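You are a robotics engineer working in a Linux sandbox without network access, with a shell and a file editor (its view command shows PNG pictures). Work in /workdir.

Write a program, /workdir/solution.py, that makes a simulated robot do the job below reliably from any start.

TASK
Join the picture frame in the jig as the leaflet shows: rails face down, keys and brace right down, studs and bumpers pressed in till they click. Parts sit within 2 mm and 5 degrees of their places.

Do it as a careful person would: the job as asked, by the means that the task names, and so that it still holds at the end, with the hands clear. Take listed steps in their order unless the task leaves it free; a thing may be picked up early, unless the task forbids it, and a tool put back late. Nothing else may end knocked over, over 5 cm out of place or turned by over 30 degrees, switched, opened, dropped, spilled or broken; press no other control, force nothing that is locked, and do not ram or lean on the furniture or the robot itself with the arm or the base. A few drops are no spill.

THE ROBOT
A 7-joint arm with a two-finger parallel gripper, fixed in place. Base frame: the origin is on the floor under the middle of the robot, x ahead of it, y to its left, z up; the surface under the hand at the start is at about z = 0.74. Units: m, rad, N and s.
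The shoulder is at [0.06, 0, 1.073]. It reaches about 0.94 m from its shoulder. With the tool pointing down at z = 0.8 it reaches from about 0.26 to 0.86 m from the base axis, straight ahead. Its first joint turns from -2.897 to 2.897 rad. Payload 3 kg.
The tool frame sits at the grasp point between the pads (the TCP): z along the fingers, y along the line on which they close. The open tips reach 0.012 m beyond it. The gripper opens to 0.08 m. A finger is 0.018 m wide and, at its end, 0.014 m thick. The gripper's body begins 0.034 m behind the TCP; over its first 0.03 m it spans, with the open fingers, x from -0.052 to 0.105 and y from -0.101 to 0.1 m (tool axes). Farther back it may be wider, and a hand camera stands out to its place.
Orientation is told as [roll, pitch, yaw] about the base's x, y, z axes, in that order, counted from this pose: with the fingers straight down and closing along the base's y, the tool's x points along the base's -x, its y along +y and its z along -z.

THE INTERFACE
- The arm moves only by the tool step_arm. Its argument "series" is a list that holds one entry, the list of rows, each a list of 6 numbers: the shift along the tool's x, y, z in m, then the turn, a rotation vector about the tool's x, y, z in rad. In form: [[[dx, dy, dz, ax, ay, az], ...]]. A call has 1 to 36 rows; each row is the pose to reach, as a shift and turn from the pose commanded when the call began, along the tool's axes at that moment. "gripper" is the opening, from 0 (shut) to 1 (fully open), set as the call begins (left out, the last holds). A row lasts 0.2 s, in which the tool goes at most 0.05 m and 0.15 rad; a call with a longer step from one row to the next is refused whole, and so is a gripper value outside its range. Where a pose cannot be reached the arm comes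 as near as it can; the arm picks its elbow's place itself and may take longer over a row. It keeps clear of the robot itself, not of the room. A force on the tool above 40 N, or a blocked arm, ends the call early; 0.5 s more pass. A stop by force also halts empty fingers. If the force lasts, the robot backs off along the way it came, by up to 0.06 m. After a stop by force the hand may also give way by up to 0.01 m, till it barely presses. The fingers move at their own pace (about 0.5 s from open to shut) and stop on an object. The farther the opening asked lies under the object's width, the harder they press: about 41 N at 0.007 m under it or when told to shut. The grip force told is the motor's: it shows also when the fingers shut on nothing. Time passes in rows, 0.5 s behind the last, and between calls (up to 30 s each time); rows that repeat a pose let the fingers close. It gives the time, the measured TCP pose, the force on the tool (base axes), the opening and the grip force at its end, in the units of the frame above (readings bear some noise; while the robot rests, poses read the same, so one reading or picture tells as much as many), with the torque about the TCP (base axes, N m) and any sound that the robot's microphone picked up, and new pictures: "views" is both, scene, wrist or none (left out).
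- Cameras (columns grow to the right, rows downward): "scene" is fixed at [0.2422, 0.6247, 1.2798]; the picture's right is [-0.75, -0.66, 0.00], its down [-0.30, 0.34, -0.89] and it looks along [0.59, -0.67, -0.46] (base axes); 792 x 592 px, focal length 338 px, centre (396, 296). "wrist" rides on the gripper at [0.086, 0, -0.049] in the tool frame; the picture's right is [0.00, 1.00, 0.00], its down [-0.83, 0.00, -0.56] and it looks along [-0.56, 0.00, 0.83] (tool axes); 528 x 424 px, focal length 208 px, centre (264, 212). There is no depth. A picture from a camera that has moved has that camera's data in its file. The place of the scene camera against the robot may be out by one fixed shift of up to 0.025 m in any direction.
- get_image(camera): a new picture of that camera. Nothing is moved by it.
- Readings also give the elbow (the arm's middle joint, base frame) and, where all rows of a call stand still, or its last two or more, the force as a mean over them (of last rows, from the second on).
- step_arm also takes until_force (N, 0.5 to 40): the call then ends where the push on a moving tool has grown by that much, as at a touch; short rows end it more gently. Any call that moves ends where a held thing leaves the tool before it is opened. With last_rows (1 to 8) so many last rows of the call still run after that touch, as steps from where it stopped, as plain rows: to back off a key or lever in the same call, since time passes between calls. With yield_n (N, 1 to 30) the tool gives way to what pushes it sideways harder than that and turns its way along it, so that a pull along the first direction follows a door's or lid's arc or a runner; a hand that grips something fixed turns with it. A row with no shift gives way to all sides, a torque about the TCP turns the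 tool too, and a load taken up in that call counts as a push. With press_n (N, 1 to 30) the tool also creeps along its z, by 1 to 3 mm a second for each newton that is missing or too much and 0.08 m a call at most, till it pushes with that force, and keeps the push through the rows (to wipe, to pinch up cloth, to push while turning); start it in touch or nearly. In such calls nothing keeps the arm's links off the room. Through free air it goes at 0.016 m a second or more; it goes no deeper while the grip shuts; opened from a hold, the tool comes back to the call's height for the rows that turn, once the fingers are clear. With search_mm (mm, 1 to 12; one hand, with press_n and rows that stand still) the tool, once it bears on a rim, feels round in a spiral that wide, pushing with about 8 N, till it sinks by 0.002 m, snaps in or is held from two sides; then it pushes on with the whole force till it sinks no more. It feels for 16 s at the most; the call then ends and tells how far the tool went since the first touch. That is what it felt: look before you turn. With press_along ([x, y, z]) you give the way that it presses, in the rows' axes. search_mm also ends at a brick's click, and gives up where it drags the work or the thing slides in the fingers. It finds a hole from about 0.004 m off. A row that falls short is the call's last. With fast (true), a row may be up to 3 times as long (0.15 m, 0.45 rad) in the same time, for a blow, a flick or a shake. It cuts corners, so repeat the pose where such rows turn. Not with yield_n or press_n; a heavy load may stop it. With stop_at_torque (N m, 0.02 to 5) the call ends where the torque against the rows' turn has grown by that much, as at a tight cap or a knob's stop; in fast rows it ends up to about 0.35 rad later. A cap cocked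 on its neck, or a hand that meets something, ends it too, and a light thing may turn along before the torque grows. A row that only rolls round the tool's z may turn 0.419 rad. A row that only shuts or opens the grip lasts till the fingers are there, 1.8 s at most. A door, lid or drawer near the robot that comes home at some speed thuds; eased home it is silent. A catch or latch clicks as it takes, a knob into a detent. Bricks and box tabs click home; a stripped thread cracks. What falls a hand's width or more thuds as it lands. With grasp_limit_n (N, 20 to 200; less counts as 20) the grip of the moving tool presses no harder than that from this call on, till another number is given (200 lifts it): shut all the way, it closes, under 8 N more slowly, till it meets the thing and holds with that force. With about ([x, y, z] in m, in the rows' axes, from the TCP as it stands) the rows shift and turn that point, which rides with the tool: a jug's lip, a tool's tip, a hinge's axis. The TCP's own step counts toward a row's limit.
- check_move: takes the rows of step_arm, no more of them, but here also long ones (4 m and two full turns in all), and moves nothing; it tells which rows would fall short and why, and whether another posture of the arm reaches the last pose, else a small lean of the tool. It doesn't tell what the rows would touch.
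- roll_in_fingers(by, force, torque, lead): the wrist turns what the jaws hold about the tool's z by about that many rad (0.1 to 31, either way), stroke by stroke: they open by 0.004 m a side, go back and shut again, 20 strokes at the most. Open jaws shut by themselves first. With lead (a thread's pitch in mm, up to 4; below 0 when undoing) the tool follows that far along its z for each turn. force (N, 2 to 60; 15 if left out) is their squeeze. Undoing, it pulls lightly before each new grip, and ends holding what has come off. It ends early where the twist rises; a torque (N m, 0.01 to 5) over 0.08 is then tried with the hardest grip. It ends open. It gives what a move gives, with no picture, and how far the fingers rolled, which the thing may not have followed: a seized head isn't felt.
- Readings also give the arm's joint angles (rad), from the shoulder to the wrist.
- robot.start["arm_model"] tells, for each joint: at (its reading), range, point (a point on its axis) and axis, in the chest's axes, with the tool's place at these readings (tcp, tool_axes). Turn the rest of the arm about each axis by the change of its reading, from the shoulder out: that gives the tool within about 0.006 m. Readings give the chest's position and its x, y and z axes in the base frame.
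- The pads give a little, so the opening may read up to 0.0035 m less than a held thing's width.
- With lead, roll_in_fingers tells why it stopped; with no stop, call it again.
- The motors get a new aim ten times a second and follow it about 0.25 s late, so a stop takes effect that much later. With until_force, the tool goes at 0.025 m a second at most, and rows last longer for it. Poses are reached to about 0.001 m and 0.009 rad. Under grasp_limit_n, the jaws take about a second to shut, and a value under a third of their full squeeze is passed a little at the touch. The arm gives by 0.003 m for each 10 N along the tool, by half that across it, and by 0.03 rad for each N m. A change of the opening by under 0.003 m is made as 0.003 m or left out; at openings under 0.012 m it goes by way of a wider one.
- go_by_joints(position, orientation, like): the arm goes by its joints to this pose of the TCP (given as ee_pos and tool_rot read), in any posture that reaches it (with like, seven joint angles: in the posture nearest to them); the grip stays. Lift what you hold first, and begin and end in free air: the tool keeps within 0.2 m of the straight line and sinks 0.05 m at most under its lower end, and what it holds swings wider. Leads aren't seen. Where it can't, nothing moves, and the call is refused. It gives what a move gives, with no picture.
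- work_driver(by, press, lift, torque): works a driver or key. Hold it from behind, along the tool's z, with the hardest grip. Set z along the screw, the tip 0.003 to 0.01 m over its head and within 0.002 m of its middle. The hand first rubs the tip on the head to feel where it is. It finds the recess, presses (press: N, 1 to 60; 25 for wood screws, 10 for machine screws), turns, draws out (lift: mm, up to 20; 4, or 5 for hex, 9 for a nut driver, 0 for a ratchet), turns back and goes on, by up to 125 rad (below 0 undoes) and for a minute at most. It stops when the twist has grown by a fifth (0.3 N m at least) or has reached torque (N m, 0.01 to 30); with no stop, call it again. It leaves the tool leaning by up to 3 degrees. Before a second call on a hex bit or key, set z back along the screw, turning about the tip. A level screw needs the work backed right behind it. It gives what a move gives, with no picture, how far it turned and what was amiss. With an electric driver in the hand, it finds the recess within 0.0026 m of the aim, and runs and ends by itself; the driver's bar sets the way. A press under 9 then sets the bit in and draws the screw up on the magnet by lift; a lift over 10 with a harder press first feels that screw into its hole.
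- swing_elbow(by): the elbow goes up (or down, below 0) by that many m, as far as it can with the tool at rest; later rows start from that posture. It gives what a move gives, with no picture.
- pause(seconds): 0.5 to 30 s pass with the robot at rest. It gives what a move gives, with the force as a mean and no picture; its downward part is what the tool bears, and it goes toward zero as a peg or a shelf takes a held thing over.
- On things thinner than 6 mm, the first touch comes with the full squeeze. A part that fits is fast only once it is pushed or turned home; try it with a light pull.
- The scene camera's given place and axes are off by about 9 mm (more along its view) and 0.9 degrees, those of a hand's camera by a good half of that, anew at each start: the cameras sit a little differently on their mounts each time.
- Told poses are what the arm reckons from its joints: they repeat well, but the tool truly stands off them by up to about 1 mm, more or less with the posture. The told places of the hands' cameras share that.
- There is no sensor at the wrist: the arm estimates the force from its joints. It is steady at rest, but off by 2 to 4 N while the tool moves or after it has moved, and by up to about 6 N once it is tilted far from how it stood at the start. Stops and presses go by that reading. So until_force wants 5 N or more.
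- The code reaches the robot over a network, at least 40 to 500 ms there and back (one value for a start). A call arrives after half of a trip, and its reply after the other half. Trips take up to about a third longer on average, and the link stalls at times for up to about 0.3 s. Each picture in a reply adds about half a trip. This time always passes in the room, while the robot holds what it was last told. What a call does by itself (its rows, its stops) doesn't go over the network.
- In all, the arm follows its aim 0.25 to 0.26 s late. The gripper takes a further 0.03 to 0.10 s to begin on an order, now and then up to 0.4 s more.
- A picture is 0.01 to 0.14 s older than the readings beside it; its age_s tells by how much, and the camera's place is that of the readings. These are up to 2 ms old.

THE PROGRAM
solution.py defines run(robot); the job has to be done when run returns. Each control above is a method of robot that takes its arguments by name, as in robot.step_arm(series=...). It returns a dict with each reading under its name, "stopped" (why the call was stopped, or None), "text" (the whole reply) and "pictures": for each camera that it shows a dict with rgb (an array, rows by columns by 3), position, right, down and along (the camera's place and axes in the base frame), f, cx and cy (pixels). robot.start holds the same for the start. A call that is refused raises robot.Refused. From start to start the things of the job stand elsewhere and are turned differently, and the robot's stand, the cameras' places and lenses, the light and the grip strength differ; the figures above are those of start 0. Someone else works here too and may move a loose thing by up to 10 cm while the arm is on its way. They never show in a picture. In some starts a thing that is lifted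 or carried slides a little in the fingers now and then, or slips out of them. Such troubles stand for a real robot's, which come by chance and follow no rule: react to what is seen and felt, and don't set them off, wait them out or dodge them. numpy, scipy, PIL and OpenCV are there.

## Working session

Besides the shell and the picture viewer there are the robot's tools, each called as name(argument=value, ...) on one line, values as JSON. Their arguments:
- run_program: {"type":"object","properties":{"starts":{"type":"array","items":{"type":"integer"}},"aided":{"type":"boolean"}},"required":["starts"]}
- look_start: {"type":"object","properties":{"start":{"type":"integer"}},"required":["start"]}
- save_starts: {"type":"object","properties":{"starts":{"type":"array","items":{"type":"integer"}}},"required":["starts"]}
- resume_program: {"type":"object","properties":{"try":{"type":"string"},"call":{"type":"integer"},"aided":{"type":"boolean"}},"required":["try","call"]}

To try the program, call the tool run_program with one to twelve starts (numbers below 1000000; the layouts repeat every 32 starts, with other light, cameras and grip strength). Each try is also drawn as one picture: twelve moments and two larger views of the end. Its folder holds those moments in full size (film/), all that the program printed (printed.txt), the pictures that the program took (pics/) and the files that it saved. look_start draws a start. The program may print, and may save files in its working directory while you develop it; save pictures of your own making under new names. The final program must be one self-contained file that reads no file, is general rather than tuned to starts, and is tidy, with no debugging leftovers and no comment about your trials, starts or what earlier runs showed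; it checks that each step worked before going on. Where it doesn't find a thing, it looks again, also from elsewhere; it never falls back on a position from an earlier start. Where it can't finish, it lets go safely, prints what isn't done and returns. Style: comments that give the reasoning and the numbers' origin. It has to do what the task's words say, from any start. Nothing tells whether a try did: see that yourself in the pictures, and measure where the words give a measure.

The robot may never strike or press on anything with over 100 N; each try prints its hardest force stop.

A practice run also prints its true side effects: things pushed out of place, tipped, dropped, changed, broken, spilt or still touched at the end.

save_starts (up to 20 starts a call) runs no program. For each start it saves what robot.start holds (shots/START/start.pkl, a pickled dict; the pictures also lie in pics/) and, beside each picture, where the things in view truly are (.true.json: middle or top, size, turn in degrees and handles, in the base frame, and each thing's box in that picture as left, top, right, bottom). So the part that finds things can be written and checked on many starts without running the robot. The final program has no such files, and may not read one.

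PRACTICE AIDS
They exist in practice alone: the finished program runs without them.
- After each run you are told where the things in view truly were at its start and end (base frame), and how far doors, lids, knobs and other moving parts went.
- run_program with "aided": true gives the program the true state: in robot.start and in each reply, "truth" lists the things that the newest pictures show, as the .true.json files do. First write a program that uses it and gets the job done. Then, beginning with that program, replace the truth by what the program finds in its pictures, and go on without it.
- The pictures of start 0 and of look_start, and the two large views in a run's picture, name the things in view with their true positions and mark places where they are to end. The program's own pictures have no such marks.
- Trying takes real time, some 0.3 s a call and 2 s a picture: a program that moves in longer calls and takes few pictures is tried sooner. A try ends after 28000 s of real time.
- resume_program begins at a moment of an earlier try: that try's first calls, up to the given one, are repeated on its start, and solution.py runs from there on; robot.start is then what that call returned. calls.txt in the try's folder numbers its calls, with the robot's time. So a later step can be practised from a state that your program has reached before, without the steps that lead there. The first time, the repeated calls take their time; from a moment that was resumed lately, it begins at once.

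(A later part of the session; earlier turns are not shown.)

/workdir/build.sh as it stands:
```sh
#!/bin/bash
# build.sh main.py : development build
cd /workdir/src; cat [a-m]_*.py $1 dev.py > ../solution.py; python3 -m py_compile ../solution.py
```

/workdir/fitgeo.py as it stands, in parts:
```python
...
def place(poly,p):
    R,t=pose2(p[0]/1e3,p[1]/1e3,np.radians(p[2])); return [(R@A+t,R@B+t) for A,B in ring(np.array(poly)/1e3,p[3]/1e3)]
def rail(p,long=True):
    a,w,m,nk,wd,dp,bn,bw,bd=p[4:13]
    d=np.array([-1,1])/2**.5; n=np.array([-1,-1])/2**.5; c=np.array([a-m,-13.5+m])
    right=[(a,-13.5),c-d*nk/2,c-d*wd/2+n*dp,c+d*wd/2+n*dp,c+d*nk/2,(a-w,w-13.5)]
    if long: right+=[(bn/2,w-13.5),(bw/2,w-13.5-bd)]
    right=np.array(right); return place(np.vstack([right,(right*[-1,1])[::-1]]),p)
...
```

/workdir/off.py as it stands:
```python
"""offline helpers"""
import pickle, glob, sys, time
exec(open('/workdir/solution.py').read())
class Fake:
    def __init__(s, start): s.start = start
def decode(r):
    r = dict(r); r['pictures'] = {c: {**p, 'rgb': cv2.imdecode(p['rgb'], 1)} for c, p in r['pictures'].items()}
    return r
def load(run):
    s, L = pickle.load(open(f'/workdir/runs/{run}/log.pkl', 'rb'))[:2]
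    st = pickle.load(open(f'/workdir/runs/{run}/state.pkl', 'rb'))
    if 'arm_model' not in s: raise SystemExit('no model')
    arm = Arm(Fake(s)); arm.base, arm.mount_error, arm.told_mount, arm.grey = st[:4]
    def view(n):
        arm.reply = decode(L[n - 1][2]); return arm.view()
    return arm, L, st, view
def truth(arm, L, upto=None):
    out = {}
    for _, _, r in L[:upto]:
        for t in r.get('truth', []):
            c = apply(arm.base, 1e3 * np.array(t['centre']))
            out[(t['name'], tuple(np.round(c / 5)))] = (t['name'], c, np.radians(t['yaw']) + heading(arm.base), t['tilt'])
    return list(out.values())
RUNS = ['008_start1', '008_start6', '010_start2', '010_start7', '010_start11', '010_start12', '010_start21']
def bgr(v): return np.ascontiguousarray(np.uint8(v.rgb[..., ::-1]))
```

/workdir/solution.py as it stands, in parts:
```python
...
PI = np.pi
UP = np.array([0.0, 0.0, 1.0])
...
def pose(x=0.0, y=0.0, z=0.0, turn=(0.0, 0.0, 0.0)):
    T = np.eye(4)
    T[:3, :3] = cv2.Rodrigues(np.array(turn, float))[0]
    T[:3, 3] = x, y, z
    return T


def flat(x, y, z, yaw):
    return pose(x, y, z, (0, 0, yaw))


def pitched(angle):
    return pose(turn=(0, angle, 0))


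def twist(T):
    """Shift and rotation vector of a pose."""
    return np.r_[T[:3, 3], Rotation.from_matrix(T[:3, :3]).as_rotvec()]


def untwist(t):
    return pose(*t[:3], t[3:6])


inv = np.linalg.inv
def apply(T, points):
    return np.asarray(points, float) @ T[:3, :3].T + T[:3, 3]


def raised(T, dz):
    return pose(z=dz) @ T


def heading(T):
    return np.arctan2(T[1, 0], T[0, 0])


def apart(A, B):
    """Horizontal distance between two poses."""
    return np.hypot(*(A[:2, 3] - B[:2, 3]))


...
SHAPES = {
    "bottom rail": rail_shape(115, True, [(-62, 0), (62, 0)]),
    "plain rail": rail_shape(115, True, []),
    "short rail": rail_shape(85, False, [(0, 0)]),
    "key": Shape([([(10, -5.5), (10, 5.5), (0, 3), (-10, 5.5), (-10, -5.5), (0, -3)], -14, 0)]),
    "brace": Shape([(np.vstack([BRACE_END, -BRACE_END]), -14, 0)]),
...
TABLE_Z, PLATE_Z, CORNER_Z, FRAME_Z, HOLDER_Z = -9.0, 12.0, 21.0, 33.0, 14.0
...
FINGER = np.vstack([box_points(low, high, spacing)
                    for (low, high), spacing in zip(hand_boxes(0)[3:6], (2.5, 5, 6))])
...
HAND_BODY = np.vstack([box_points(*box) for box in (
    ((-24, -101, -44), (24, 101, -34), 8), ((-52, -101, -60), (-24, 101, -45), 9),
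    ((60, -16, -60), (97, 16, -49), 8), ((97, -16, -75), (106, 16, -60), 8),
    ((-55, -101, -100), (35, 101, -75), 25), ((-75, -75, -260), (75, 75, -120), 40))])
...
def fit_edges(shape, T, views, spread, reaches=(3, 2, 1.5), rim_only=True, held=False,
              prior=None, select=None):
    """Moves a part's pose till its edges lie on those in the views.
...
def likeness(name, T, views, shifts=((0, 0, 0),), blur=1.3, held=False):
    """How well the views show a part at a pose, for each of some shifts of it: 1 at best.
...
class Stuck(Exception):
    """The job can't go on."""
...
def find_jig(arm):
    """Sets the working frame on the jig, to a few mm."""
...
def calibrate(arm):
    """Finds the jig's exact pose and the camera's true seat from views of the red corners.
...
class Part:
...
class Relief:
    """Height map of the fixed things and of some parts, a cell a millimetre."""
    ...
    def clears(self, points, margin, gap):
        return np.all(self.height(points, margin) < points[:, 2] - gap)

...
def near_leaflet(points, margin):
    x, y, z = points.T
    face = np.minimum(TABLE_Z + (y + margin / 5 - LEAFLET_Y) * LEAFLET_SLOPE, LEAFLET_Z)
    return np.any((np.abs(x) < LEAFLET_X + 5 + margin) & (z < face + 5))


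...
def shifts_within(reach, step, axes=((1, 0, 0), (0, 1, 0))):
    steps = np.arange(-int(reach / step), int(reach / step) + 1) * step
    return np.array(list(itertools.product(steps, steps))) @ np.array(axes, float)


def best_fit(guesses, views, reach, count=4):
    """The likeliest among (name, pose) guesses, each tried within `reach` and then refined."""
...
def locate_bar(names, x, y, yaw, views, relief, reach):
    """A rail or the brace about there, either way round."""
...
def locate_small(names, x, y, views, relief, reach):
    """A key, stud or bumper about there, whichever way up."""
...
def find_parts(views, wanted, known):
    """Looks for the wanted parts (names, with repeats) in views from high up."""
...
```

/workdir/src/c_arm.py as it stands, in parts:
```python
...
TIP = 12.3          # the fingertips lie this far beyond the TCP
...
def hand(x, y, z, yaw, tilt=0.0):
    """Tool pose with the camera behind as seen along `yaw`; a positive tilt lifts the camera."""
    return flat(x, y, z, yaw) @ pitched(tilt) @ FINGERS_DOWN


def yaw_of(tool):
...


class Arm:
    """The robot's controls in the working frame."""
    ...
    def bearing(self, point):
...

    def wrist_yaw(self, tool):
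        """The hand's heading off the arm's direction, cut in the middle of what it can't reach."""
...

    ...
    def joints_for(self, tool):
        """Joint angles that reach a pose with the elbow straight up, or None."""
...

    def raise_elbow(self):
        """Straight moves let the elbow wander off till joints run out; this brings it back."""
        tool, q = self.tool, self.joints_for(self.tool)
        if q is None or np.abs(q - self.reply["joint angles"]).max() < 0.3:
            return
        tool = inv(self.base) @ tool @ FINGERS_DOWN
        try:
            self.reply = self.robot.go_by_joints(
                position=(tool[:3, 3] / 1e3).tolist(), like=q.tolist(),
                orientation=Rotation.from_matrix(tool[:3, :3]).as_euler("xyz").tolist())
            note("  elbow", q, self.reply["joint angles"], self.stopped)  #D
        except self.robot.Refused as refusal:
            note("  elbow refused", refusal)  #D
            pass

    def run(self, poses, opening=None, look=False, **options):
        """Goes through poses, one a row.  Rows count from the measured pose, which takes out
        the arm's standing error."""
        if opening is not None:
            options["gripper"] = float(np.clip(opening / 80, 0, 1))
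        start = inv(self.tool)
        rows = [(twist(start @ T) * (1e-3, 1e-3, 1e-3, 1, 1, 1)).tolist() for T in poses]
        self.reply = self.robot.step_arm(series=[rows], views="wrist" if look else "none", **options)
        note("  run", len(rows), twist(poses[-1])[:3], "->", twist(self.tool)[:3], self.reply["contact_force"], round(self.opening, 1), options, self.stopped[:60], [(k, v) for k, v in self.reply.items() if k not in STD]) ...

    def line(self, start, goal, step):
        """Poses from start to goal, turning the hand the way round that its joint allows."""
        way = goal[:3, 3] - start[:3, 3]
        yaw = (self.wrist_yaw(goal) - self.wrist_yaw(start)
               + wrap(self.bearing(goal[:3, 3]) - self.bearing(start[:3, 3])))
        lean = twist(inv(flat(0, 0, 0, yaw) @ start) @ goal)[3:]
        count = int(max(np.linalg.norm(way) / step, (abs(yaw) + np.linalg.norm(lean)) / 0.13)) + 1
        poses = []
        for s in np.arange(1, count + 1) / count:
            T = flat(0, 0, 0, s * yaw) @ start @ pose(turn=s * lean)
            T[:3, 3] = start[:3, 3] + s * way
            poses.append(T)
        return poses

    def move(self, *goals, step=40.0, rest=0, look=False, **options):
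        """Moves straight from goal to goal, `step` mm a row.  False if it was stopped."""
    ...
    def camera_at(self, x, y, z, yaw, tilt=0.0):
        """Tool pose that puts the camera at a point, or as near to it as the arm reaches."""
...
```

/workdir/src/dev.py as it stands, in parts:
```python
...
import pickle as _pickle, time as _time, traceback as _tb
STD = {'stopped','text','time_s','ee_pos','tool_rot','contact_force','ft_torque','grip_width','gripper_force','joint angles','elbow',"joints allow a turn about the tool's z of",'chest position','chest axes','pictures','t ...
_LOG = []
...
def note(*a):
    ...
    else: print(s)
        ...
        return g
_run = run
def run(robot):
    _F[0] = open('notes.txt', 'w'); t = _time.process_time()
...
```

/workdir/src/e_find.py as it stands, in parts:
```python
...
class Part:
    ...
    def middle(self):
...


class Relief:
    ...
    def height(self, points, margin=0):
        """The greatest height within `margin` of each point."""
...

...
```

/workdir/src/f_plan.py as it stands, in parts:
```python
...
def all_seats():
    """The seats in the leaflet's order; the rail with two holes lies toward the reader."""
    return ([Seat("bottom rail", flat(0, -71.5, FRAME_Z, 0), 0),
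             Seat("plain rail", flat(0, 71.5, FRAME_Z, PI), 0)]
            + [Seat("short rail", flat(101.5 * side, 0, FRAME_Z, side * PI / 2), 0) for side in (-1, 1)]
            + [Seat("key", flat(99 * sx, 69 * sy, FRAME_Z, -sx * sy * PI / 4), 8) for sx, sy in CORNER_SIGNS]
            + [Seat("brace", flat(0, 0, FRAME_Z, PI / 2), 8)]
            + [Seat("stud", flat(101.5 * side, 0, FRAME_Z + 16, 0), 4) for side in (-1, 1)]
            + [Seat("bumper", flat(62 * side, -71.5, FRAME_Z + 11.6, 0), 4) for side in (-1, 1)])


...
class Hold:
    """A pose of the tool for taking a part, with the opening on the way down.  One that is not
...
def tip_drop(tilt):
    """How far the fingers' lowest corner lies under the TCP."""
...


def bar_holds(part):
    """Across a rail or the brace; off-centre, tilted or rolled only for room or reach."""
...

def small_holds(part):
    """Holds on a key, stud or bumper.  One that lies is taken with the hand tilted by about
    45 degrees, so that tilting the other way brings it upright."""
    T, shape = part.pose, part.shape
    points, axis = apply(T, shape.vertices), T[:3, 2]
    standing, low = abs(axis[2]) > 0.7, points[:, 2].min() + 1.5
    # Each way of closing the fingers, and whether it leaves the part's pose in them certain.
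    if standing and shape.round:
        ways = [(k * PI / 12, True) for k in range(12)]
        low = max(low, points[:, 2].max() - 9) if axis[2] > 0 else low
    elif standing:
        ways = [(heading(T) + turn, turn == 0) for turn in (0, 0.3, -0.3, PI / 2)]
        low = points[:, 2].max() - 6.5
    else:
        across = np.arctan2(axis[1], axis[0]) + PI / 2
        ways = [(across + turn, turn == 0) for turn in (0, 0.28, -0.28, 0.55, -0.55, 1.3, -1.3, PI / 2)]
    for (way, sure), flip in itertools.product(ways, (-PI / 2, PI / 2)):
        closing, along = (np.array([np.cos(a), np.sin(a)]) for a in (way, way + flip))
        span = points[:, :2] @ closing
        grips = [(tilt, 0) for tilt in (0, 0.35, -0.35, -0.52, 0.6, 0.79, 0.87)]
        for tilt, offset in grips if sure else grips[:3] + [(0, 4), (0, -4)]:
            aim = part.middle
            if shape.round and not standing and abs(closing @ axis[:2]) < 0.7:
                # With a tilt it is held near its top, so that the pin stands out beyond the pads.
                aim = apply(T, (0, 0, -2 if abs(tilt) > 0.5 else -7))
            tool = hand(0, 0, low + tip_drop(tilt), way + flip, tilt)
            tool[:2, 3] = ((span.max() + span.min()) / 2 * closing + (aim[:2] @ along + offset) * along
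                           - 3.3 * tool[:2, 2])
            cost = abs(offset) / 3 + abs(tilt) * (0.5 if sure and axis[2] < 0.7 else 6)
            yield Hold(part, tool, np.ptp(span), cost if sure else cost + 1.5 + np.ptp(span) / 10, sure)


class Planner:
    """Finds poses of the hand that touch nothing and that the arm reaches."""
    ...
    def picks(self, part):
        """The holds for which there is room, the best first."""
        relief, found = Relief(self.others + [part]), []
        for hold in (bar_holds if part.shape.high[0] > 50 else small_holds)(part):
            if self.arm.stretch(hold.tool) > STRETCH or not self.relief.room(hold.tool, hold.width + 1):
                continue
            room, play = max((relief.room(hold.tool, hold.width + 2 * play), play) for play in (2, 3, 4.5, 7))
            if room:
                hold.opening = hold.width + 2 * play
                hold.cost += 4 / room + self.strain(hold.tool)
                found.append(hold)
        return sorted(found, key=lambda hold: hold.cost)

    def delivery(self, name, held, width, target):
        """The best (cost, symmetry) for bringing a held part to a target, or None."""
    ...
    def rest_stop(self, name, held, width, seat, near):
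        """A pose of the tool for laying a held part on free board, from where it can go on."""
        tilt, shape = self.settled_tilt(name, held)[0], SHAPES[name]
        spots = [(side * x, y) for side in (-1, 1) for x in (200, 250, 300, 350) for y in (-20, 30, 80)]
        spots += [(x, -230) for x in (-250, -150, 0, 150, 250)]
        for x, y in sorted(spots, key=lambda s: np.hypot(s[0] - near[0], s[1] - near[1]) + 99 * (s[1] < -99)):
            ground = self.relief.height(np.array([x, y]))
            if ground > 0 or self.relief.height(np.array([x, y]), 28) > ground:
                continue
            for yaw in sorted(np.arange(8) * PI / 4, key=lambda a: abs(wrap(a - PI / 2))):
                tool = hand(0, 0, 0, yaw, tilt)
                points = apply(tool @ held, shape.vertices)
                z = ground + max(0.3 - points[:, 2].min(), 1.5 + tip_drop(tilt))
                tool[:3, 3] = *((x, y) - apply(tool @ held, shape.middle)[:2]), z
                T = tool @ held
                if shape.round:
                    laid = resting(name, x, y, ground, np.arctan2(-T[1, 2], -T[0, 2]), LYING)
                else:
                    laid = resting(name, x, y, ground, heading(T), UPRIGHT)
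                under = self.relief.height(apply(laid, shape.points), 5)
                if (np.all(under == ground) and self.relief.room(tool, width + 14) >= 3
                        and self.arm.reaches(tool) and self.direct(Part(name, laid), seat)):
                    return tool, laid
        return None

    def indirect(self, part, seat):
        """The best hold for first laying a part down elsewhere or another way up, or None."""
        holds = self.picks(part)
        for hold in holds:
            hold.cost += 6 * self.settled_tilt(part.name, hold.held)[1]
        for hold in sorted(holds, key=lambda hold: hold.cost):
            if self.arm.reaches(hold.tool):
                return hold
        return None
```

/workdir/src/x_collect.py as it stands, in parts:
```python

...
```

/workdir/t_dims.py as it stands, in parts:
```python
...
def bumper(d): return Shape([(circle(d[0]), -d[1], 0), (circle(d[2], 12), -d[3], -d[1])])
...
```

```bash
cd /workdir && python3 - <<'E'
s=open('src/f_plan.py').read()
s=s.replace("def small_holds(part):","def small_holds(part, ground):").replace("points[:, 2].min() + 1.5\n","max(points[:, 2].min(), ground) + 1.5\n")
s=s.replace('''        for hold in (bar_holds if part.shape.high[0] > 50 else small_holds)(part):
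''','''        ground = min(self.relief.height(part.middle), part.middle[2] - 5)
        for hold in bar_holds(part) if part.shape.high[0] > 50 else small_holds(part, ground):
''')
open('src/f_plan.py','w').write(s)
E
./build.sh x_collect.py; python3 t_plan.py | sed 's/key\[[^]]*\]//g'
```

```text
0 4s  stu{0/22>0/25@249,-20} stu{0/-27>0/29@300,-14}
1 3s  stu{0/66>0/-32@203,-16} stu[1.2 p7 -29/84>60/-70] bum{49/136>-29/-71@-253,-23}
2 3s  bra[7.2 p7 28/-112>28/2] stu{NONE}
3 4s  stu{0/27>0/56@146,-226} stu{0/5>0/17@249,-20}
4 4s   bra[4.9 p7 -25/-34>-25/178] stu{0/-55>0/16@200,-20} stu{0/-64>0/110@248,-18}
5 4s   stu{0/16>0/-73@204,-17} stu{0/45>0/114@299,-17}
6 4s  stu{0/32>0/-21@201,-20} stu{0/-24>0/-57@300,-20}
7 6s   stu{-29/37>49/105@-352,-22} stu{0/-9>0/28@250,-224}
8 4s   stu{0/-27>0/29@250,-235} stu{0/28>0/-66@294,-20}
9 5s   bra[5.0 p7 14/-110>14/3] stu{0/35>0/-55@255,-230} stu{0/-36>12/-20@250,-19}
11 4s  stu{0/40>0/25@150,-224} stu{NONE} bum{0/-16>-12/-61@-201,-21}
12 5s  stu{0/14>0/22@149,-224} stu{-29/37>49/-65@253,-20} bum{49/112>-29/16@-146,-233}
13 3s 
14 3s  stu{0/31>0/-12@201,-20}
15 4s  bra[5.1 p7 28/-112>28/2] stu{0/71>0/119@299,-17}
16 3s  stu[1.1 p7 -29/39>60/75] stu{0/12>0/109@295,-17}
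17 3s  bot[3.9 p7 14/140>14/73] stu{0/3>0/-82@200,-17} stu{0/22>0/-77@254,-19}
18 4s   stu{0/37>0/29@202,-15} stu{0/-9>8/-53@300,-19} bum[3.2 p7 20/-96>20/22]
19 4s  stu{0/6>0/103@205,-19} stu{0/-49>0/-23@299,-19}
20 4s   stu[1.3 p7 -29/101>60/79] stu{0/47>0/-69@249,-20} bum{49/128>-29/24@-146,-233}
21 5s  stu{0/-7>0/36@250,-235} stu{0/94>0/27@300,-14} bum{0/-44>0/-31@-300,-20}
22 4s  stu{0/34>0/-63@204,-17} stu{0/34>0/168@299,-19}
23 4s  stu{0/22>0/-23@199,-18} stu{0/-34>0/29@300,-14}
24 4s  bra[2.8 p7 14/-119>14/2] stu{0/29>0/70@250,-19} stu{0/-55>0/164@301,-15}
25 4s  stu{0/21>0/-23@203,-16} stu{0/-29>0/37@250,-224}
26 3s    bra[2.3 p7 -14/27>-14/187] stu{0/-43>0/29@149,-235} stu{0/37>0/117@248,-18}
27 5s   bra{0/95>0/29@300,79} stu{0/28>0/164@255,-12} stu{0/-48>0/33@297,-15}
28 3s  bot[3.6 p7 17/118>14/85]  stu{0/-44>0/-71@155,-230} stu[1.6 p7 49/-129>-40/98]
29 4s   bra{-14/74>-14/34@299,39} stu{NONE} stu{0/-17>0/37@300,-25}
30 4s  stu{0/31>-29/30@150,-233} stu[1.6 p7 45/160>-44/89]
31 4s  stu{0/-23>-29/53@252,-22} stu{0/-70>0/193@299,-14} bum[3.0 p7 -20/51>-20/98]
```

```bash
cd /workdir && python3 - <<'E'
s=open('src/f_plan.py').read()
s=s.replace("for turn in (0, 0.28, -0.28, 0.55, -0.55, 1.3, -1.3, PI / 2)]","for turn in np.arange(-5, 7) * PI / 12]")
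s=s.replace('''        for tilt, offset in grips if sure else grips[:3] + [(0, 4), (0, -4)]:''','''        for tilt, offset in (grips if sure else grips[:3]) + [(0, d) for d in (3, -3, 6, -6)]:''')
s=s.replace('''            yield Hold(part, tool, np.ptp(span), cost if sure else cost + 1.5 + np.ptp(span) / 10, sure)
''','''            if not sure:
                cost += 1 + np.ptp(span) / 10 + 3 * abs(np.sin(2 * (way - ways[0][0])))
            yield Hold(part, tool, np.ptp(span), cost, sure and not offset)
''')
s=s.replace("for turn in np.arange(-5, 7) * PI / 12]","for turn in np.arange(12) * PI / 12]")
s=s.replace("+ 99 * (s[1] < -99))","+ 300 * (s[1] < -99))")
open('src/f_plan.py','w').write(s)
E
cat > src/g_job.py <<'E'


# ---------------------------------------------------------------- the job

# Camera places (x, y) from which the board and the table around it are seen.
SURVEY = [(300, 40), (300, -150), (200, -260), (-200, -260), (-330, -140), (-330, 20)]
WIDE_SURVEY = [(0, -40), (450, -60), (450, -260), (0, -330), (-480, -260), (-480, -40), (170, 60), (-170, 60)]


class Mishap(Exception):
    """A step went wrong in a way that calls for a new look and another try."""


class Job:
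    def __init__(self, robot):
        self.arm = Arm(robot)
        self.seats = all_seats()
        self.loose = []

    # ------------------------------------------------------------ moving about

    def things(self, but=None):
        return [part for part in self.loose + [seat.part for seat in self.seats]
                if part and part is not but]

    def go(self, goal, but=None, **options):
        """Up, across and down, no higher than it takes to pass over everything."""
        arm, relief = self.arm, Relief(self.things(but))
        finger = FINGER[::3] + (0, max(arm.opening, options.get("opening", 0)) / 2, 0)
        points = np.vstack([HAND_BODY, finger, finger * (1, -1, 1)])
        if arm.load:
            points = np.vstack([points, apply(arm.load[1], arm.load[0].points)])
        here = arm.tool
        for height in range(int(min(here[2, 3], goal[2, 3])), 240, 6):
            ends = [raised(T, max(height - T[2, 3], 0)) for T in (here, goal)]
            sweep = np.vstack([apply(T, points) for T in ends[:1] + arm.line(*ends, 8.0, 0.06)])
            if relief.clears(sweep, 5, 6) and not near_leaflet(sweep, 0):
                break
        way = [T for T, end in zip(ends, (here, goal)) if T[2, 3] > end[2, 3] + 1]
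        if not arm.move(*way, goal, **options):
            self.check_load()
            raise Mishap("the arm was stopped on its way: " + arm.stopped)
        if np.linalg.norm((arm.tool - goal)[:3, 3]) > 6:
            raise Mishap("the arm fell short")

    def look_down(self, point, height, yaw, **options):
        """A view from `height` above a point, with the hand's camera just short of it."""
        x, y = point[:2] - 8 * np.array([np.cos(yaw), np.sin(yaw)])
        self.go(self.arm.camera_at(x, y, point[2] + height, yaw), look=True, **options)
        return self.arm.view()

    def feel(self, goal, force, step=2.0):
        """Goes slowly toward a pose till the push grows by `force`.  Returns how far is left."""
        self.arm.move(goal, step=step, until_force=force)
        self.check_load()
        return np.linalg.norm((self.arm.tool - goal)[:3, 3])

    def check_load(self):
        arm = self.arm
        if arm.load and ("left the tool" in arm.stopped or arm.opening < 4):
            raise Mishap("the part slipped out of the fingers")

    def rise(self):
        """Goes up clear of everything, empty-handed, and sets the elbow right."""
        arm = self.arm
        arm.move(raised(arm.tool, max(90 - arm.tool[2, 3], 1)))
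        x, y = arm.tool[:2, 3]
        if arm.elbow_astray():
            self.go(hand(np.clip(x, -300, 300), np.clip(y, -60, 0), 150, arm.bearing((x, y))))
            arm.raise_elbow()

    # ------------------------------------------------------------ finding

    def missing(self):
        names = [seat.name for seat in self.seats if not seat.part]
        for part in self.loose:
            if part.name in names:
                names.remove(part.name)
        return names

    def survey(self, places):
        views = []
        for x, y in places:
            self.go(self.arm.camera_at(x, y, 270, PI / 2, 0.25), look=True, opening=80)
            views.append(self.arm.view())
        self.loose += find_parts(views, self.missing(), self.things())

    def search(self, name, near):
        """Looks for a lost part, first round where it was."""
        x, y = near[0], min(near[1], 90)
        for places in ([(x, y - 110), (x, y)], SURVEY, WIDE_SURVEY):
            if not any(part.name == name for part in self.loose):
                self.survey(places)

    def relocate(self, part, views, reach):
        """Corrects a loose part's pose from close views; one that is gone is forgotten."""
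        relief, (x, y, _) = Relief(self.things(part)), part.middle
        if part.shape.high[0] > 50:
            names = ("plain rail", "bottom rail") if part.shape.high[0] > 100 else (part.name,)
            seen = locate_bar(names, x, y, heading(part.pose), views, relief, reach)
        else:
            seen = locate_small(("bumper",) if part.name == "bumper" else ("key", "stud"), x, y, views, relief, reach)
        note("relocate", part.name, part.middle, "->", seen.name, seen.middle, np.degrees(heading(seen.pose)), "up %.3f" % seen.pose[2, 2], seen.score)  #D
        if seen.score < (0.3 if seen.name == "stud" else 0.45):
            self.loose.remove(part)
            raise Mishap(f"the {part.name} is not where it was")
        name = part.name
        vars(part).update(vars(seen))
        if seen.name != name:
            raise Mishap(f"what looked like a {name} is a {seen.name}")

    # ------------------------------------------------------------ taking and holding

    def choose_hold(self, part, seat):
        planner = Planner(self.arm, self.things(part))
        hold = planner.direct(part, seat)
        direct, hold = hold is not None, hold or planner.indirect(part, seat)
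        if hold is None:
            raise Mishap(f"there is no room or reach for taking the {part.name}")
        note("hold", part.name, "direct" if direct else "indirect", twist(hold.held)[:3], "yaw", np.degrees(self.arm.wrist_yaw(hold.tool)), "tilt", np.degrees(np.arcsin(hold.tool[2, 0])), "open", hold.opening, "cost", hold.cost)  #D
        return hold, direct

    def take(self, part, seat):
        """Picks a part up.  Returns whether it can go straight to the seat."""
        arm = self.arm
        hold = self.choose_hold(part, seat)[0]
        top = part.middle + UP * (apply(part.pose, part.shape.vertices)[:, 2].max() - part.middle[2])
        # Long parts are seen from higher up and from nearer their end, to get them in whole.
        yaw, half = yaw_of(hold.tool), part.shape.high[0]
        back = 0.45 * half * (half > 50) * np.array([np.cos(yaw), np.sin(yaw), 0])
        views = [self.look_down(top - back, 150 if half > 50 else 95, yaw, opening=80)]
        self.relocate(part, views, 8)
        hold = self.choose_hold(part, seat)[0]
        # The last look is from right over the hold, so little time is left for things to change.
        self.go(raised(hold.tool, 30), look=True)
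        self.relocate(part, views + [arm.view()], 3)
        hold, direct = self.choose_hold(part, seat)
        above = raised(hold.tool, top[2] + 4 + tip_drop(0.6) - hold.tool[2, 3])
        arm.move(arm.tool, opening=hold.opening)
        self.go(above, rest=1)
        if self.feel(hold.tool, 8, 2.5) > 2.5:
            arm.move(above)
            raise Mishap(f"the fingers met something beside the {part.name}")
        arm.move(arm.tool, opening=0, rest=3)
        note("grip", arm.opening, hold.width, arm.reply["gripper_force"], twist(inv(hold.tool) @ arm.tool))  #D
        if not (abs(arm.opening + 1 - hold.width) < 3 if hold.sure else 9 < arm.opening < hold.width + 2):
            self.let_go(hold.opening)
            raise Mishap(f"the fingers missed the {part.name}")
        # Closing has centred and squared the part; the rest follows from the hand's true pose.
        off = twist(inv(arm.tool) @ hold.tool) * (1, 0, 1, 0, 1, 0)
        arm.load = part.shape, untwist(off) @ hold.held
        self.loose.remove(part)
        arm.move(raised(arm.tool, 12), step=6)
        self.check_load()
        return direct

    def let_go(self, opening):
        arm = self.arm
        arm.load = None
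        arm.move(arm.tool, opening=opening, rest=3)
        arm.move(raised(arm.tool, 25), step=10)

    def check_hold(self, name, view):
        """Sees whether the held part has slid between the pads, and if so where it is now."""
        shape, held = self.arm.load
        tool = view.tool
        kept = likeness(name, tool @ held, [view], held=True)[0]
        tried = []
        shifts = shifts_within(9, 0.6, (tool[:3, 0], tool[:3, 2]))
        for turn in np.arange(-8, 9) * (0.015 if shape.high[0] > 50 else 0.06):
            T = tool @ pose(z=5) @ pitched(turn) @ pose(z=-5) @ held
            scores = likeness(name, T, [view], shifts, 2.0, held=True)
            tried.append((scores.max(), pose(*shifts[scores.argmax()]) @ T))
        T = max(tried, key=lambda t: t[0])[1]
        across = np.abs(held[1, :3]) > 0.7
        spread = np.r_[np.where(across, 0.3, 3.0), np.where(across, 0.1, 0.01)]
        T = fit_edges(shape, T, [view], spread, (3, 2, 1.5), False, held=True)[0]
        score = likeness(name, T, [view], held=True)[0]
        change = inv(tool) @ T @ inv(held)
        note("in hand", name, "kept", kept, "new", score, (inv(tool) @ T - held)[:3, 3], np.degrees(twist(change)[3:]))  #D
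        if score > kept + 0.15:
            self.arm.load = shape, inv(tool) @ T

    def lay_down(self, name, seat):
        """Lays the held part on free board, so that it can be taken the right way."""
        arm = self.arm
        stop = Planner(arm, self.things()).rest_stop(name, arm.load[1], arm.opening, seat, arm.tool[:2, 3])
        if stop is None:
            raise Mishap(f"there is no free place for the {name}")
        tool, laid = stop
        note("lay down", name, tool[:3, 3], np.degrees(arm.wrist_yaw(tool)), np.degrees(np.arcsin(tool[2, 0])))  #D
        self.go(raised(tool, 8))
        self.feel(raised(tool, -0.3), 5, 1.5)
        self.let_go(arm.opening + 14)
        self.loose.append(Part(name, laid))

    # ------------------------------------------------------------ fitting

    def aim(self, seat, target, proud):
        """The tool's pose that brings the held part `proud` mm over its place."""
        arm = self.arm
        way = Planner(arm, self.things()).delivery(seat.name, arm.load[1], arm.opening + 1, raised(target, seat.proud))
        if way is None:
            return None
        return raised(target, proud) @ way[1] @ inv(arm.load[1])

    def measure_rails(self, view, near, radius):
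        """Corrects the poses of the seated rails from their edges near a point."""
        for seat in self.seats[:4]:
            if seat.part:
                shape, T = seat.part.shape, seat.part.pose
                close = np.linalg.norm(apply(T, shape.points) - near, axis=1) < radius
                # Two mitres meet in one line, which tells nothing of either.
                x, y = np.abs(shape.points[:, 0]), shape.points[:, 1]
                close &= np.abs(x + y + 13.5 - shape.high[0]) > 0.5
                T, found, count = fit_edges(shape, T, [view], (0.8, 0.8, 0.02, 1e-4, 1e-4, 0.003), select=close)
                if count > 8:
                    note("  rail", seat.name, twist(inv(seat.pose) @ T)[:2], 1e3 * twist(inv(seat.pose) @ T)[5], found, count)  #D
                    seat.part.pose = T

    def place_of(self, seat):
        """A seat as it truly lies, from the rails that form it."""
        rails = [rail for rail in self.seats[:4] if rail.part and np.min(np.linalg.norm(
            apply(rail.pose, rail.part.shape.points)[:, :2] - seat.pose[:2, 3], axis=1)) < 8]
        if seat.name == "brace":
            near, far = (apply(rail.part.pose, (0, 7, 0)) for rail in self.seats[:2])
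            return flat(*(near + far)[:2] / 2, FRAME_Z, np.arctan2(*(far - near)[1::-1]))
        moved = [twist(inv(seat.pose) @ rail.part.pose @ inv(rail.pose) @ seat.pose) for rail in rails]
        note("  place", *[m[:2] for m in moved])  #D
        return seat.pose @ untwist(np.mean(moved, 0) * (1, 1, 0, 0, 0, 1))

    def fit_rail(self, seat):
        arm = self.arm
        self.go(self.aim(seat, seat.pose, 27), look=True)
        self.check_hold(seat.name, arm.view())
        # A short rail comes down a little outside its place, clear of the mitres, and the
        # bevel of the jig's corners guides it in.
        outside = seat.pose @ pose(y=-1.2 if seat.name == "short rail" else 0)
        self.go(self.aim(seat, outside, 27), rest=1)
        self.feel(self.aim(seat, outside, 10), 8)
        self.feel(self.aim(seat, seat.pose @ pose(y=-0.3), -1.5), 12, 1.5)
        note("rail at", twist(inv(seat.pose) @ arm.tool @ arm.load[1]), arm.reply["contact_force"])  #D
        self.let_go(arm.opening + 8)

    def fit_inlay(self, seat):
        """A key, the brace, a stud or a bumper."""
        arm, depth = self.arm, 9 if SHAPES[seat.name].round else 14
        over = self.aim(seat, seat.pose, depth + 3)
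        if seat.name != "brace":
            view = self.look_down(np.r_[seat.pose[:2, 3], FRAME_Z], 85, yaw_of(over))
            self.measure_rails(view, np.r_[seat.pose[:2, 3], FRAME_Z], 45)
        else:
            self.go(raised(over, 10), look=True)
            view = arm.view()
        self.check_hold(seat.name, view)
        target = self.place_of(seat)
        self.go(self.aim(seat, target, depth + 8))
        arm.move(self.aim(seat, target, depth + 2), step=2, rest=1)
        note("over", twist(inv(self.aim(seat, target, depth + 2)) @ arm.tool))  #D
        entry = self.aim(seat, target, seat.proud)
        left = self.feel(entry, 6, 1.0)
        note("left", left, twist(inv(entry) @ arm.tool))  #D
        if left > 2:
            down = arm.tool[2, :3] * -1
            arm.run([arm.tool] * 3, press_n=8, search_mm=2.5, press_along=down.tolist())
            note("searched", twist(inv(entry) @ arm.tool), arm.reply["text"][-400:].replace("\n", " | "))  #D
        self.let_go(arm.opening + 6)
        self.press(seat, target)

    def press(self, seat, target):
        arm = self.arm
        for along in (-62, 62) if seat.name == "brace" else (0,):
            x, y, z = apply(target, (along, 0, 0))
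            tool = hand(x, y, z + TIP, PI / 2)
            self.go(raised(tool, seat.proud + 8), opening=0)
            self.feel(raised(tool, -2), 6, 1.5)
            note("touch", arm.tool[2, 3] - tool[2, 3])  #D
            arm.run([arm.tool] * 10, press_n=25)
            note("pressed", arm.tool[2, 3] - tool[2, 3], arm.reply["contact_force"])  #D
            arm.move(raised(arm.tool, 20), step=5)

    def fill(self, seat):
        arm = self.arm
        if not any(part.name == seat.name for part in self.loose):
            self.search(seat.name, self.last)
        parts = [part for part in self.loose if part.name == seat.name]
        if not parts:
            raise Stuck(f"no {seat.name} is to be seen")
        part = min(parts, key=lambda part: apart(part.pose, seat.pose))
        self.last = part.middle
        if seat.name == "brace":
            for y in (-65, 65):
                self.measure_rails(self.look_down(np.array([0, y, FRAME_Z]), 85, PI / 2, opening=80), (0, y, FRAME_Z), 45)
        if not self.take(part, seat):
            self.lay_down(seat.name, seat)
            return
        (self.fit_rail if "rail" in seat.name else self.fit_inlay)(seat)
        seat.part = Part(seat.name, seat.pose)
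        view = self.look_down(np.r_[seat.pose[:2, 3], FRAME_Z], 100, PI / 2, opening=80)
        part = best_fit([(seat.name, seat.pose)], [view], 4)
        note("SEATED", seat.name, twist(inv(seat.pose) @ part.pose), part.score)  #D

    def work(self):
        arm = self.arm
        find_jig(arm)
        arm.raise_elbow()
        calibrate(arm)
        save_state(self)  #D
        self.survey(SURVEY)
        self.last = np.zeros(3)
        for seat in self.seats:
            for _ in range(6):
                if not seat.part:
                    try:
                        checkpoint(self)  #D
                        self.rise()
                        self.fill(seat)
                    except Mishap as mishap:
                        note("MISHAP", mishap)  #D
                        if arm.load:
                            self.last = arm.tool[:3, 3]
                            self.let_go(60)
            if not seat.part:
                raise Stuck(f"the {seat.name} would not go in")
        self.rise()


def run(robot):
    Job(robot).work()
E
python3 - <<'E'
s=open('/workdir/src/c_arm.py').read()
s=s.replace("def line(self, start, goal, step):","def line(self, start, goal, step, turn=0.13):").replace("np.linalg.norm(lean)) / 0.13))","np.linalg.norm(lean)) / turn))")
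s=s.replace('''    def raise_elbow(self):
        """Straight moves let the elbow wander off till joints run out; this brings it back."""
        tool, q = self.tool, self.joints_for(self.tool)
        if q is None or np.abs(q - self.reply["joint angles"]).max() < 0.3:
            return
''','''    def elbow_astray(self):
        """Straight moves let the elbow wander off, till joints run out."""
        return abs(self.reply["joint angles"][2]) > 0.35

    def raise_elbow(self):
        tool, q = self.tool, self.joints_for(self.tool)
        if q is None or not self.elbow_astray():
            return
''')
open('/workdir/src/c_arm.py','w').write(s)
s=open('/workdir/src/dev.py').read()
s=s.replace("_run = run\n",'''def save_state(job):
    a = job.arm; _pickle.dump((a.base, a.mount_error, a.told_mount, a.grey, []), open('state.pkl', 'wb'))
def checkpoint(job):
    pass
_run = run
''')
open('/workdir/src/dev.py','w').write(s)
E
./build.sh; wc -l solution.py
```

```text
1631 solution.py
```

run_program(starts=[3], aided=true)

```text
start 3: the program ran to its end; ended at 632 s after 289 calls; force stops 1, the hardest at 40 N; side effects: none; picture: runs/011_start3/film.png
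truly, at the start (base frame, m): bottom rail middle [0.675, 0.471, 0.759], turned 0.0 degrees; plain rail middle [0.675, 0.396, 0.759], turned 0.0 degrees; short rail middle [0.715, 0.321, 0.759], turned 0.0 degrees; short rail middle [0.725, -0.124, 0.759], turned 0.0 degrees; dovetail key middle [0.56, -0.315, 0.768], turned -90.0 degrees; dovetail key middle [0.61, -0.315, 0.768], turned -90.0 degrees; dovetail key middle [0.66, -0.315, 0.768], turned -90.0 degrees; dovetail key middle [0.71, -0.315, 0.768], turned -90.0 degrees; pine brace middle [0.721, -0.246, 0.756], turned 91.0 degrees; hanging stud middle [0.468, -0.12, 0.748], turned -169.0 degrees; rubber bumper middle [0.522, 0.335, 0.759], turned 150.0 degrees; hanging stud middle [0.485, -0.168, 0.748], turned -122.0 degrees; rubber bumper middle [0.553, 0.246, 0.759], turned -134.0 degrees
truly, at the end (base frame, m): bottom rail middle [0.587, 0.071, 0.771], turned -90.0 degrees; plain rail middle [0.725, 0.071, 0.771], turned 90.0 degrees; short rail middle [0.656, 0.17, 0.771], turned 180.0 degrees; short rail middle [0.656, -0.029, 0.771], turned 0.0 degrees; dovetail key middle [0.587, -0.029, 0.775], turned -46.0 degrees; dovetail key middle [0.725, 0.17, 0.775], turned -44.0 degrees; dovetail key middle [0.725, -0.029, 0.775], turned -135.0 degrees; pine brace middle [0.656, 0.071, 0.775], turned 90.0 degrees; hanging stud middle [0.633, 0.17, 0.79], turned -88.0 degrees; rubber bumper middle [0.585, 0.009, 0.784], turned 153.0 degrees; hanging stud middle [0.625, 0.046, 0.769], turned 87.0 degrees; rubber bumper middle [0.623, 0.129, 0.77], turned 68.0 degrees; green work board middle [0.675, 0.07, 0.751], turned -90.0 degrees; corner jig middle [0.656, 0.07, 0.759], turned -90.0 degrees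; joining leaflet middle [0.945, 0.07, 0.873], turned -90.0 degrees
```

```bash
cd /workdir && grep -vE "^#[0-9]+   (run|fit|spot|holes)|found" runs/011_start3/notes.txt | cut -c1-330 | head -150
```

```text
#1 jig [0.60 0.58] 0.80
#2   elbow [ 0.12  0.19  0.    2.05 -0.    0.91  0.  ] [0.15 0.19 -0.04 2.05 0.00 0.91 -0.00] 
#17 hold bottom rail direct [-20.    0.    1.3] yaw -38.22 tilt 0.09 open 41 cost 1.45
#18 relocate bottom rail [-398.83   19.1    10.69] -> bottom rail [-398.72   19.15   10.72] 89.99 up 1.000 0.82
#18 hold bottom rail direct [-20.    0.    1.3] yaw -38.40 tilt -0.00 open 41 cost 1.45
#19 relocate bottom rail [-398.72   19.15   10.72] -> bottom rail [-398.81   19.11   10.53] 90.00 up 1.000 0.82
#19 hold bottom rail direct [-20.    0.    1.3] yaw -38.40 tilt -0.02 open 41 cost 1.45
#23 grip 26.40 27 30.90 [ 0.06  0.6   0.15  0.   -0.   -0.  ]
#25 in hand bottom rail kept 0.55 new 0.80 [0.04 0.43 0.14] [-0.15 -0.06  0.19]
#28 rail at [ 0.28  0.37 -0.15  0.    0.   -0.  ] [-0.80 -1.00 4.20]
#31 SEATED bottom rail [-0.32 -0.33  0.01 -0.   -0.   -0.  ] 0.73
#32 hold plain rail direct [20.  -0.   1.3] yaw -31.89 tilt 0.07 open 41 cost 1.43
#33 relocate plain rail [-323.71   19.19   10.83] -> plain rail [-323.91   19.03   10.69] 90.00 up 1.000 0.82
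#33 hold plain rail direct [20.   0.   1.3] yaw -31.98 tilt 0.01 open 41 cost 1.43
#34 relocate plain rail [-323.91   19.03   10.69] -> plain rail [-323.94   19.03   10.77] 90.01 up 1.000 0.82
#34 hold plain rail direct [20.   0.   1.3] yaw -31.98 tilt 0.10 open 41 cost 1.43
#38 grip 26.40 27 31.30 [ 0.01 -0.05  0.4  -0.    0.   -0.  ]
#40 in hand plain rail kept 0.67 new 0.81 [0.07 0.46 0.  ] [0.18 0.01 0.07]
#43 rail at [-0.59 -0.43  0.03 -0.    0.   -0.  ] [-0.20 -1.00 4.00]
#46 SEATED plain rail [ 0.84 -0.13 -0.17 -0.   -0.   -0.  ] 0.85
#47 hold short rail direct [-0.   0.   1.3] yaw 153.96 tilt 0.06 open 41 cost 1.16
#49 relocate short rail [-248.54   59.27   10.81] -> short rail [-248.55   59.27   10.65] 89.99 up 1.000 0.76
#49 hold short rail direct [0.  0.  1.3] yaw 153.89 tilt -0.01 open 41 cost 1.16
#50 relocate short rail [-248.55   59.27   10.65] -> short rail [-248.63   59.29   10.47] 90.00 up 1.000 0.74
#50 hold short rail direct [ 0.  -0.   1.3] yaw 153.90 tilt -0.03 open 41 cost 1.16
#54 grip 26.70 27 31.20 [-0.28 -0.64  0.34 -0.    0.    0.  ]
#57 in hand short rail kept 0.75 new 0.87 [ 0.39  0.47 -0.03] [ 0.18  0.09 -0.16]
#60 rail at [ 0.49 -0.02 -0.22 -0.    0.   -0.  ] [-1.90 -0.30 3.00]
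#63 SEATED short rail [ 0.79 -0.63  0.03 -0.   -0.    0.  ] 0.79
#64 hold short rail direct [-0.   0.   1.3] yaw 10.74 tilt 0.02 open 41 cost 0.82
#65 relocate short rail [196.51  70.62  10.76] -> short rail [196.23  70.39  10.54] 89.99 up 1.000 0.80
#65 hold short rail direct [-0.   0.   1.3] yaw 10.60 tilt 0.00 open 41 cost 0.82
#66 relocate short rail [196.23  70.39  10.54] -> short rail [196.3   70.37  10.45] 89.98 up 1.000 0.82
#66 hold short rail direct [-0.   0.   1.3] yaw 10.60 tilt -0.01 open 41 cost 0.82
#70 grip 26.70 27 32.00 [ 0.15  1.18 -0.32  0.    0.   -0.01]
#72 in hand short rail kept 0.57 new 0.75 [0.05 0.43 0.15] [-0.04 -0.01  0.18]
#75 rail at [-0.11 -0.35 -0.26  0.   -0.    0.  ] [-2.30 1.20 2.50]
#78 SEATED short rail [-0.1  -0.24  0.05 -0.    0.    0.  ] 0.77
#79 hold key direct [-0.  -0.   5.8] yaw 31.85 tilt 0.00 open 34.00 cost 0.84
#80 relocate key [385.15 -94.22  18.87] -> key [385.19 -93.93  19.15] -0.00 up 1.000 0.74
#80 hold key direct [-0.   0.   5.8] yaw 32.05 tilt 0.00 open 34.00 cost 0.84
#81 relocate key [385.19 -93.93  19.15] -> key [385.26 -93.93  18.7 ] 0.10 up 1.000 0.75
#81 hold key direct [-0.   0.   5.8] yaw 32.17 tilt 0.00 open 34.00 cost 0.84
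#85 grip 19.10 20.00 31.00 [-0.22 -0.16  0.07 -0.    0.   -0.  ]
#87   rail bottom rail [-0.68 -0.41] 0.64 1.00 50
#87   rail short rail [ 0.69 -0.89] -0.89 0.89 36
#87 in hand key kept 0.75 new 0.79 [ 0.33  0.14 -0.38] [-0.14  0.5   0.08]
#87   place [-0.15 -0.82] [-0.19 -1.16]
#89 over [-0.11 -0.2   0.46 -0.   -0.    0.  ]
#90 left 3.62 [-0.75 -0.13 -3.54 -0.   -0.   -0.  ]
#91 searched [-0.53 -0.91  1.66 -0.01 -0.01  0.  ] 2.206, -0.005, 0.429, 1.108] | elbow: [0.2718, 0.0679, 1.3122] | joints allow a turn about the tool's z of: [1.571, -5.411] | the tool went since the first touch: [-0.0008, -0.0006, 0.0004] | chest position: [0.0002, 0.0001, 1.073] | chest axes: [[1.0, 0.0, 0.0], [0.0, 1.0, 0.0]
#95 touch -0.72
#96 pressed -0.72 [-10.10 -3.50 25.40]
#98 SEATED key [-0.26 -0.38 -0.09  0.    0.   -0.  ] 0.76
#99 hold key direct [0.  0.  5.8] yaw 28.06 tilt 0.00 open 34.00 cost 0.83
#100 relocate key [385.21 -44.27  18.95] -> key [384.86 -44.18  19.16] 0.02 up 1.000 0.82
#100 hold key direct [-0.  -0.   5.8] yaw 29.66 tilt 0.00 open 34.00 cost 0.83
#101 relocate key [384.86 -44.18  19.16] -> key [385.07 -44.19  18.86] 0.14 up 1.000 0.76
#101 hold key direct [-0.   0.   5.8] yaw 29.80 tilt 0.00 open 34.00 cost 0.83
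#105 grip 18.80 20.00 31.10 [ 0.41 -0.42 -0.24  0.    0.   -0.  ]
#107   rail bottom rail [-0.33 -0.27] 0.17 1.00 50
#107   rail short rail [-0.15 -0.18] 1.05 1.00 36
#107 in hand key kept 0.75 new 0.82 [-3.7   0.05  2.5 ] [-0.08  1.59  0.06]
#107   place [-0.41  0.05] [ 0.07 -0.29]
#109 over [-0.35 -0.21  0.19 -0.    0.01  0.  ]
#110 left 0.21 [ 0.01  0.   -0.21  0.   -0.    0.  ]
#114 touch -0.45
#115 pressed -0.55 [-8.50 2.70 25.90]
#117 SEATED key [-0.57  0.68 -0.1   0.   -0.    0.02] 0.73
#118 hold key direct [0.  0.  5.8] yaw 25.46 tilt 0.00 open 34.00 cost 0.82
#119 relocate key [385.11  55.77  18.92] -> key [384.61  55.83  19.12] 0.03 up 1.000 0.77
#119 hold key direct [-0.   0.   5.8] yaw 25.72 tilt 0.00 open 34.00 cost 0.82
#120 relocate key [384.61  55.83  19.12] -> key [384.74  55.88  18.65] 0.24 up 1.000 0.78
#120 hold key direct [-0.  -0.   5.8] yaw 25.94 tilt 0.00 open 34.00 cost 0.82
#124 grip 19.10 20.00 31.50 [-0.02 -0.01  0.39  0.    0.    0.01]
#126   rail plain rail [ 0.81 -0.3 ] -0.01 1.00 32
#126   rail short rail [0.16 0.42] 0.78 1.00 28
#126 in hand key kept 0.85 new 0.85 [ 0.59  0.15 -0.6 ] [-0.22  1.03  0.15]
#126   place [-0.78 -0.36] [-0.45 -0.23]
#128 over [-0.35  0.15  0.33 -0.    0.    0.  ]
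#129 left 0.27 [ 0.22  0.15 -0.07  0.    0.   -0.  ]
#133 touch -0.62
#134 pressed -0.72 [-9.60 0.40 24.50]
#136 SEATED key [-0.93 -0.45 -0.15  0.    0.   -0.01] 0.74
#137 hold key direct [-0.   0.   5.8] yaw 26.83 tilt 0.00 open 34.00 cost 0.83
#138 relocate key [385.16   5.63  18.92] -> key [384.82   5.54  19.09] -0.11 up 1.000 0.78
#138 hold key direct [-0.01  0.    5.81] yaw 27.45 tilt 0.00 open 34.00 cost 0.83
#139 relocate key [384.82   5.54  19.09] -> key [384.88   5.54  19.09] 179.93 up 1.000 0.78
#139 hold key direct [-0.    0.    5.81] yaw 27.49 tilt 0.00 open 34.00 cost 0.83
#143 grip 19.10 20.00 30.80 [-0.05 -0.39  0.51 -0.01 -0.   -0.01]
#145   rail plain rail [ 1.26 -0.39] -0.67 1.00 32
#145   rail short rail [ 0.48 -1.02] -0.56 1.00 31
#145 in hand key kept 0.76 new 0.84 [-0.84  0.06  0.64] [ 0.16  1.73 -0.12]
#145   place [-0.57  1.22] [-1.03  0.35]
#147 over [ 0.06 -0.32  0.49 -0.    0.    0.  ]
#148 left 6.22 [-0.32 -0.24 -6.2  -0.    0.    0.  ]
#149 searched [ 1.48 -0.18  1.39 -0.    0.   -0.  ]  1.634, -0.22, 0.728, -0.408] | elbow: [0.342, 0.0368, 1.2341] | joints allow a turn about the tool's z of: [2.967, -3.665] | the tool went since the first touch: [-0.0009, -0.0008, -0.0073] | chest position: [-0.0001, 0.0, 1.0731] | chest axes: [[1.0, 0.0, 0.0], [0.0, 1.0, 0.0
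#153 touch -0.60
#154 pressed -0.70 [-11.70 -1.60 24.60]
#156 SEATED key [-0.5   0.93 -0.12  0.   -0.    0.01] 0.79
#158   rail bottom rail [-0.67  0.17] -0.23 1.00 57
#159   rail plain rail [ 1.26 -0.27] -0.28 1.00 25
#159 hold brace direct [0.  0.  5.8] yaw 21.35 tilt -0.17 open 36 cost 0.81
#160 relocate brace [316.12  66.41   7.36] -> brace [315.89  66.58   7.36] 91.01 up 1.000 0.79
#160 hold brace direct [-0.   0.   5.8] yaw 21.28 tilt -0.00 open 36 cost 0.81
#161 relocate brace [315.89  66.58   7.36] -> brace [315.98  66.38   7.28] 91.01 up 1.000 0.84
#161 hold brace direct [-0.   0.   5.8] yaw 21.29 tilt -0.01 open 36 cost 0.81
#165 grip 20.90 22 31.30 [ 0.27 -0.83  0.52  0.    0.    0.  ]
#167 in hand brace kept 0.72 new 0.85 [ 0.16  0.32 -0.11] [-0.36  0.11  0.05]
#169 over [ 0.   -0.45  0.25  0.    0.    0.  ]
#170 left 5.87 [-0.37 -0.15 -5.86  0.    0.    0.  ]
#171 searched [ 0.17 -0.35  7.85  0.01  0.    0.  ] 26, 2.007, -0.049, 0.538, 0.157] | elbow: [0.307, 0.0251, 1.2859] | joints allow a turn about the tool's z of: [2.618, -4.363] | the tool went since the first touch: [-0.0006, 0.0002, -0.0129] | chest position: [0.0, 0.0002, 1.073] | chest axes: [[1.0, 0.0, 0.0], [0.0, 1.0, 0.0
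#175 touch -0.44
#176 pressed -0.54 [-9.10 -1.70 24.70]
#179 touch -0.90
#180 pressed -1.00 [-12.60 -1.80 24.80]
#182 SEATED brace [ 0.43  1.17  0.32  0.   -0.    0.  ] 0.79
#183 hold stud direct [0.  0.  3.3] yaw 16.92 tilt 0.00 open 29.60 cost 0.80
#184 relocate stud [ 196.  -186.     3.3] -> stud [ 189.78 -185.7    -1.32] -165.60 up 0.000 0.65
#184 hold stud indirect [-7.    0.    6.12] yaw -62.45 tilt 0.00 open 29.60 cost 1.01
#185 relocate stud [ 189.78 -185.7    -1.32] -> stud [ 189.79 -185.82   -1.25] 14.42 up -0.000 0.64
#185 hold stud indirect [-7.   -0.    6.05] yaw -62.40 tilt 0.00 open 29.60 cost 1.01
#189 grip 15.10 15.60 31.10 [ 0.29  0.39 -0.7   0.   -0.   -0.  ]
#190 lay down stud [203.55 -16.45  14.87] -32.15 0.00
#195 hold stud direct [-6.17  0.    5.89] yaw -31.75 tilt 49.85 open 29.60 cost 1.36
#196 relocate stud [200.  -20.    7.8] -> stud [199.58 -19.7    7.65] 39.89 up -0.000 0.70
#196 hold stud direct [-6.29  0.    5.99] yaw -32.99 tilt 49.85 open 29.60 cost 1.37
#197 relocate stud [199.58 -19.7    7.65] -> stud [199.48 -19.78   7.68] -139.93 up 0.000 0.63
#197 hold stud direct [-6.26  0.    5.96] yaw -32.66 tilt 49.85 open 29.60 cost 1.37
#201 grip 14.50 15.60 31.30 [-0.34 -0.14 -1.03  0.   -0.    0.  ]
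#204   rail short rail [-0.06 -0.6 ] -0.24 1.00 34
#204 in hand stud kept 0.44 new 0.66 [-3.24  0.18  1.71] [-0.11  0.88  0.09]
#204   place [-0.6   0.06]
#206 over [ 0.46 -0.55 -1.17 -0.   -0.    0.  ]
#207 left 4.40 [-2.57  0.25 -3.56 -0.   -0.    0.  ]
#208 searched [-3.37 -1.59  0.85 -0.02 -0.   -0.03] ue: [0.37, 0.14, 0.05] | grip_width: 0.0148 | gripper_force: 31.1 | joint angles: [-0.199, 1.169, 0.651, 1.103, -0.253, 1.653, -2.55] | elbow: [0.38, -0.0132, 1.136] | joints allow a turn about the tool's z of: [5.061, -1.222] | the tool went since the first touch: [-0.0031, 0.
#212 touch -1.66
#213 pressed -10.76 [3.50 0.00 24.70]
#215 SEATED stud [ 1.67  3.86 -0.01 -0.   -0.   -0.  ] -0.27
#216 hold stud direct [0.  0.  3.3] yaw 22.09 tilt 0.00 open 29.60 cost 0.81
#217 relocate stud [ 244.  -170.     3.3] -> stud [ 238.18 -169.6    -1.3 ] 176.54 up 0.000 0.66
#217 hold stud indirect [ -0.  -12.3   6.1] yaw 14.46 tilt 0.00 open 38.60 cost 4.27
#218 relocate stud [ 238.18 -169.6    -1.3 ] -> stud [ 238.25 -169.61   -1.09] 176.64 up 0.000 0.53
#218 hold stud indirect [ -0.   -12.3    5.99] yaw 14.69 tilt 0.00 open 38.60 cost 4.27
#222 grip 24.40 24.60 31.10 [-0.94 -0.04  0.32  0.   -0.   -0.  ]
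#223 lay down stud [245.08 -20.    16.35] 106.79 49.27
#230   elbow [-0.29  0.37  0.    2.04 -0.    0.73  0.01] [-0.30 0.37 0.00 2.04 -0.00 0.73 0.01] 
#230 hold stud direct [ 4.71 -0.    7.5 ] yaw 196.93 tilt -29.79 open 29.60 cost 1.53
#232 relocate stud [250.  -20.    7.8] -> stud [251.06 -21.4    7.93] 90.30 up -0.000 0.74
#232 hold stud direct [4.71 0.   7.5 ] yaw 197.62 tilt -29.79 open 29.60 cost 1.53
```

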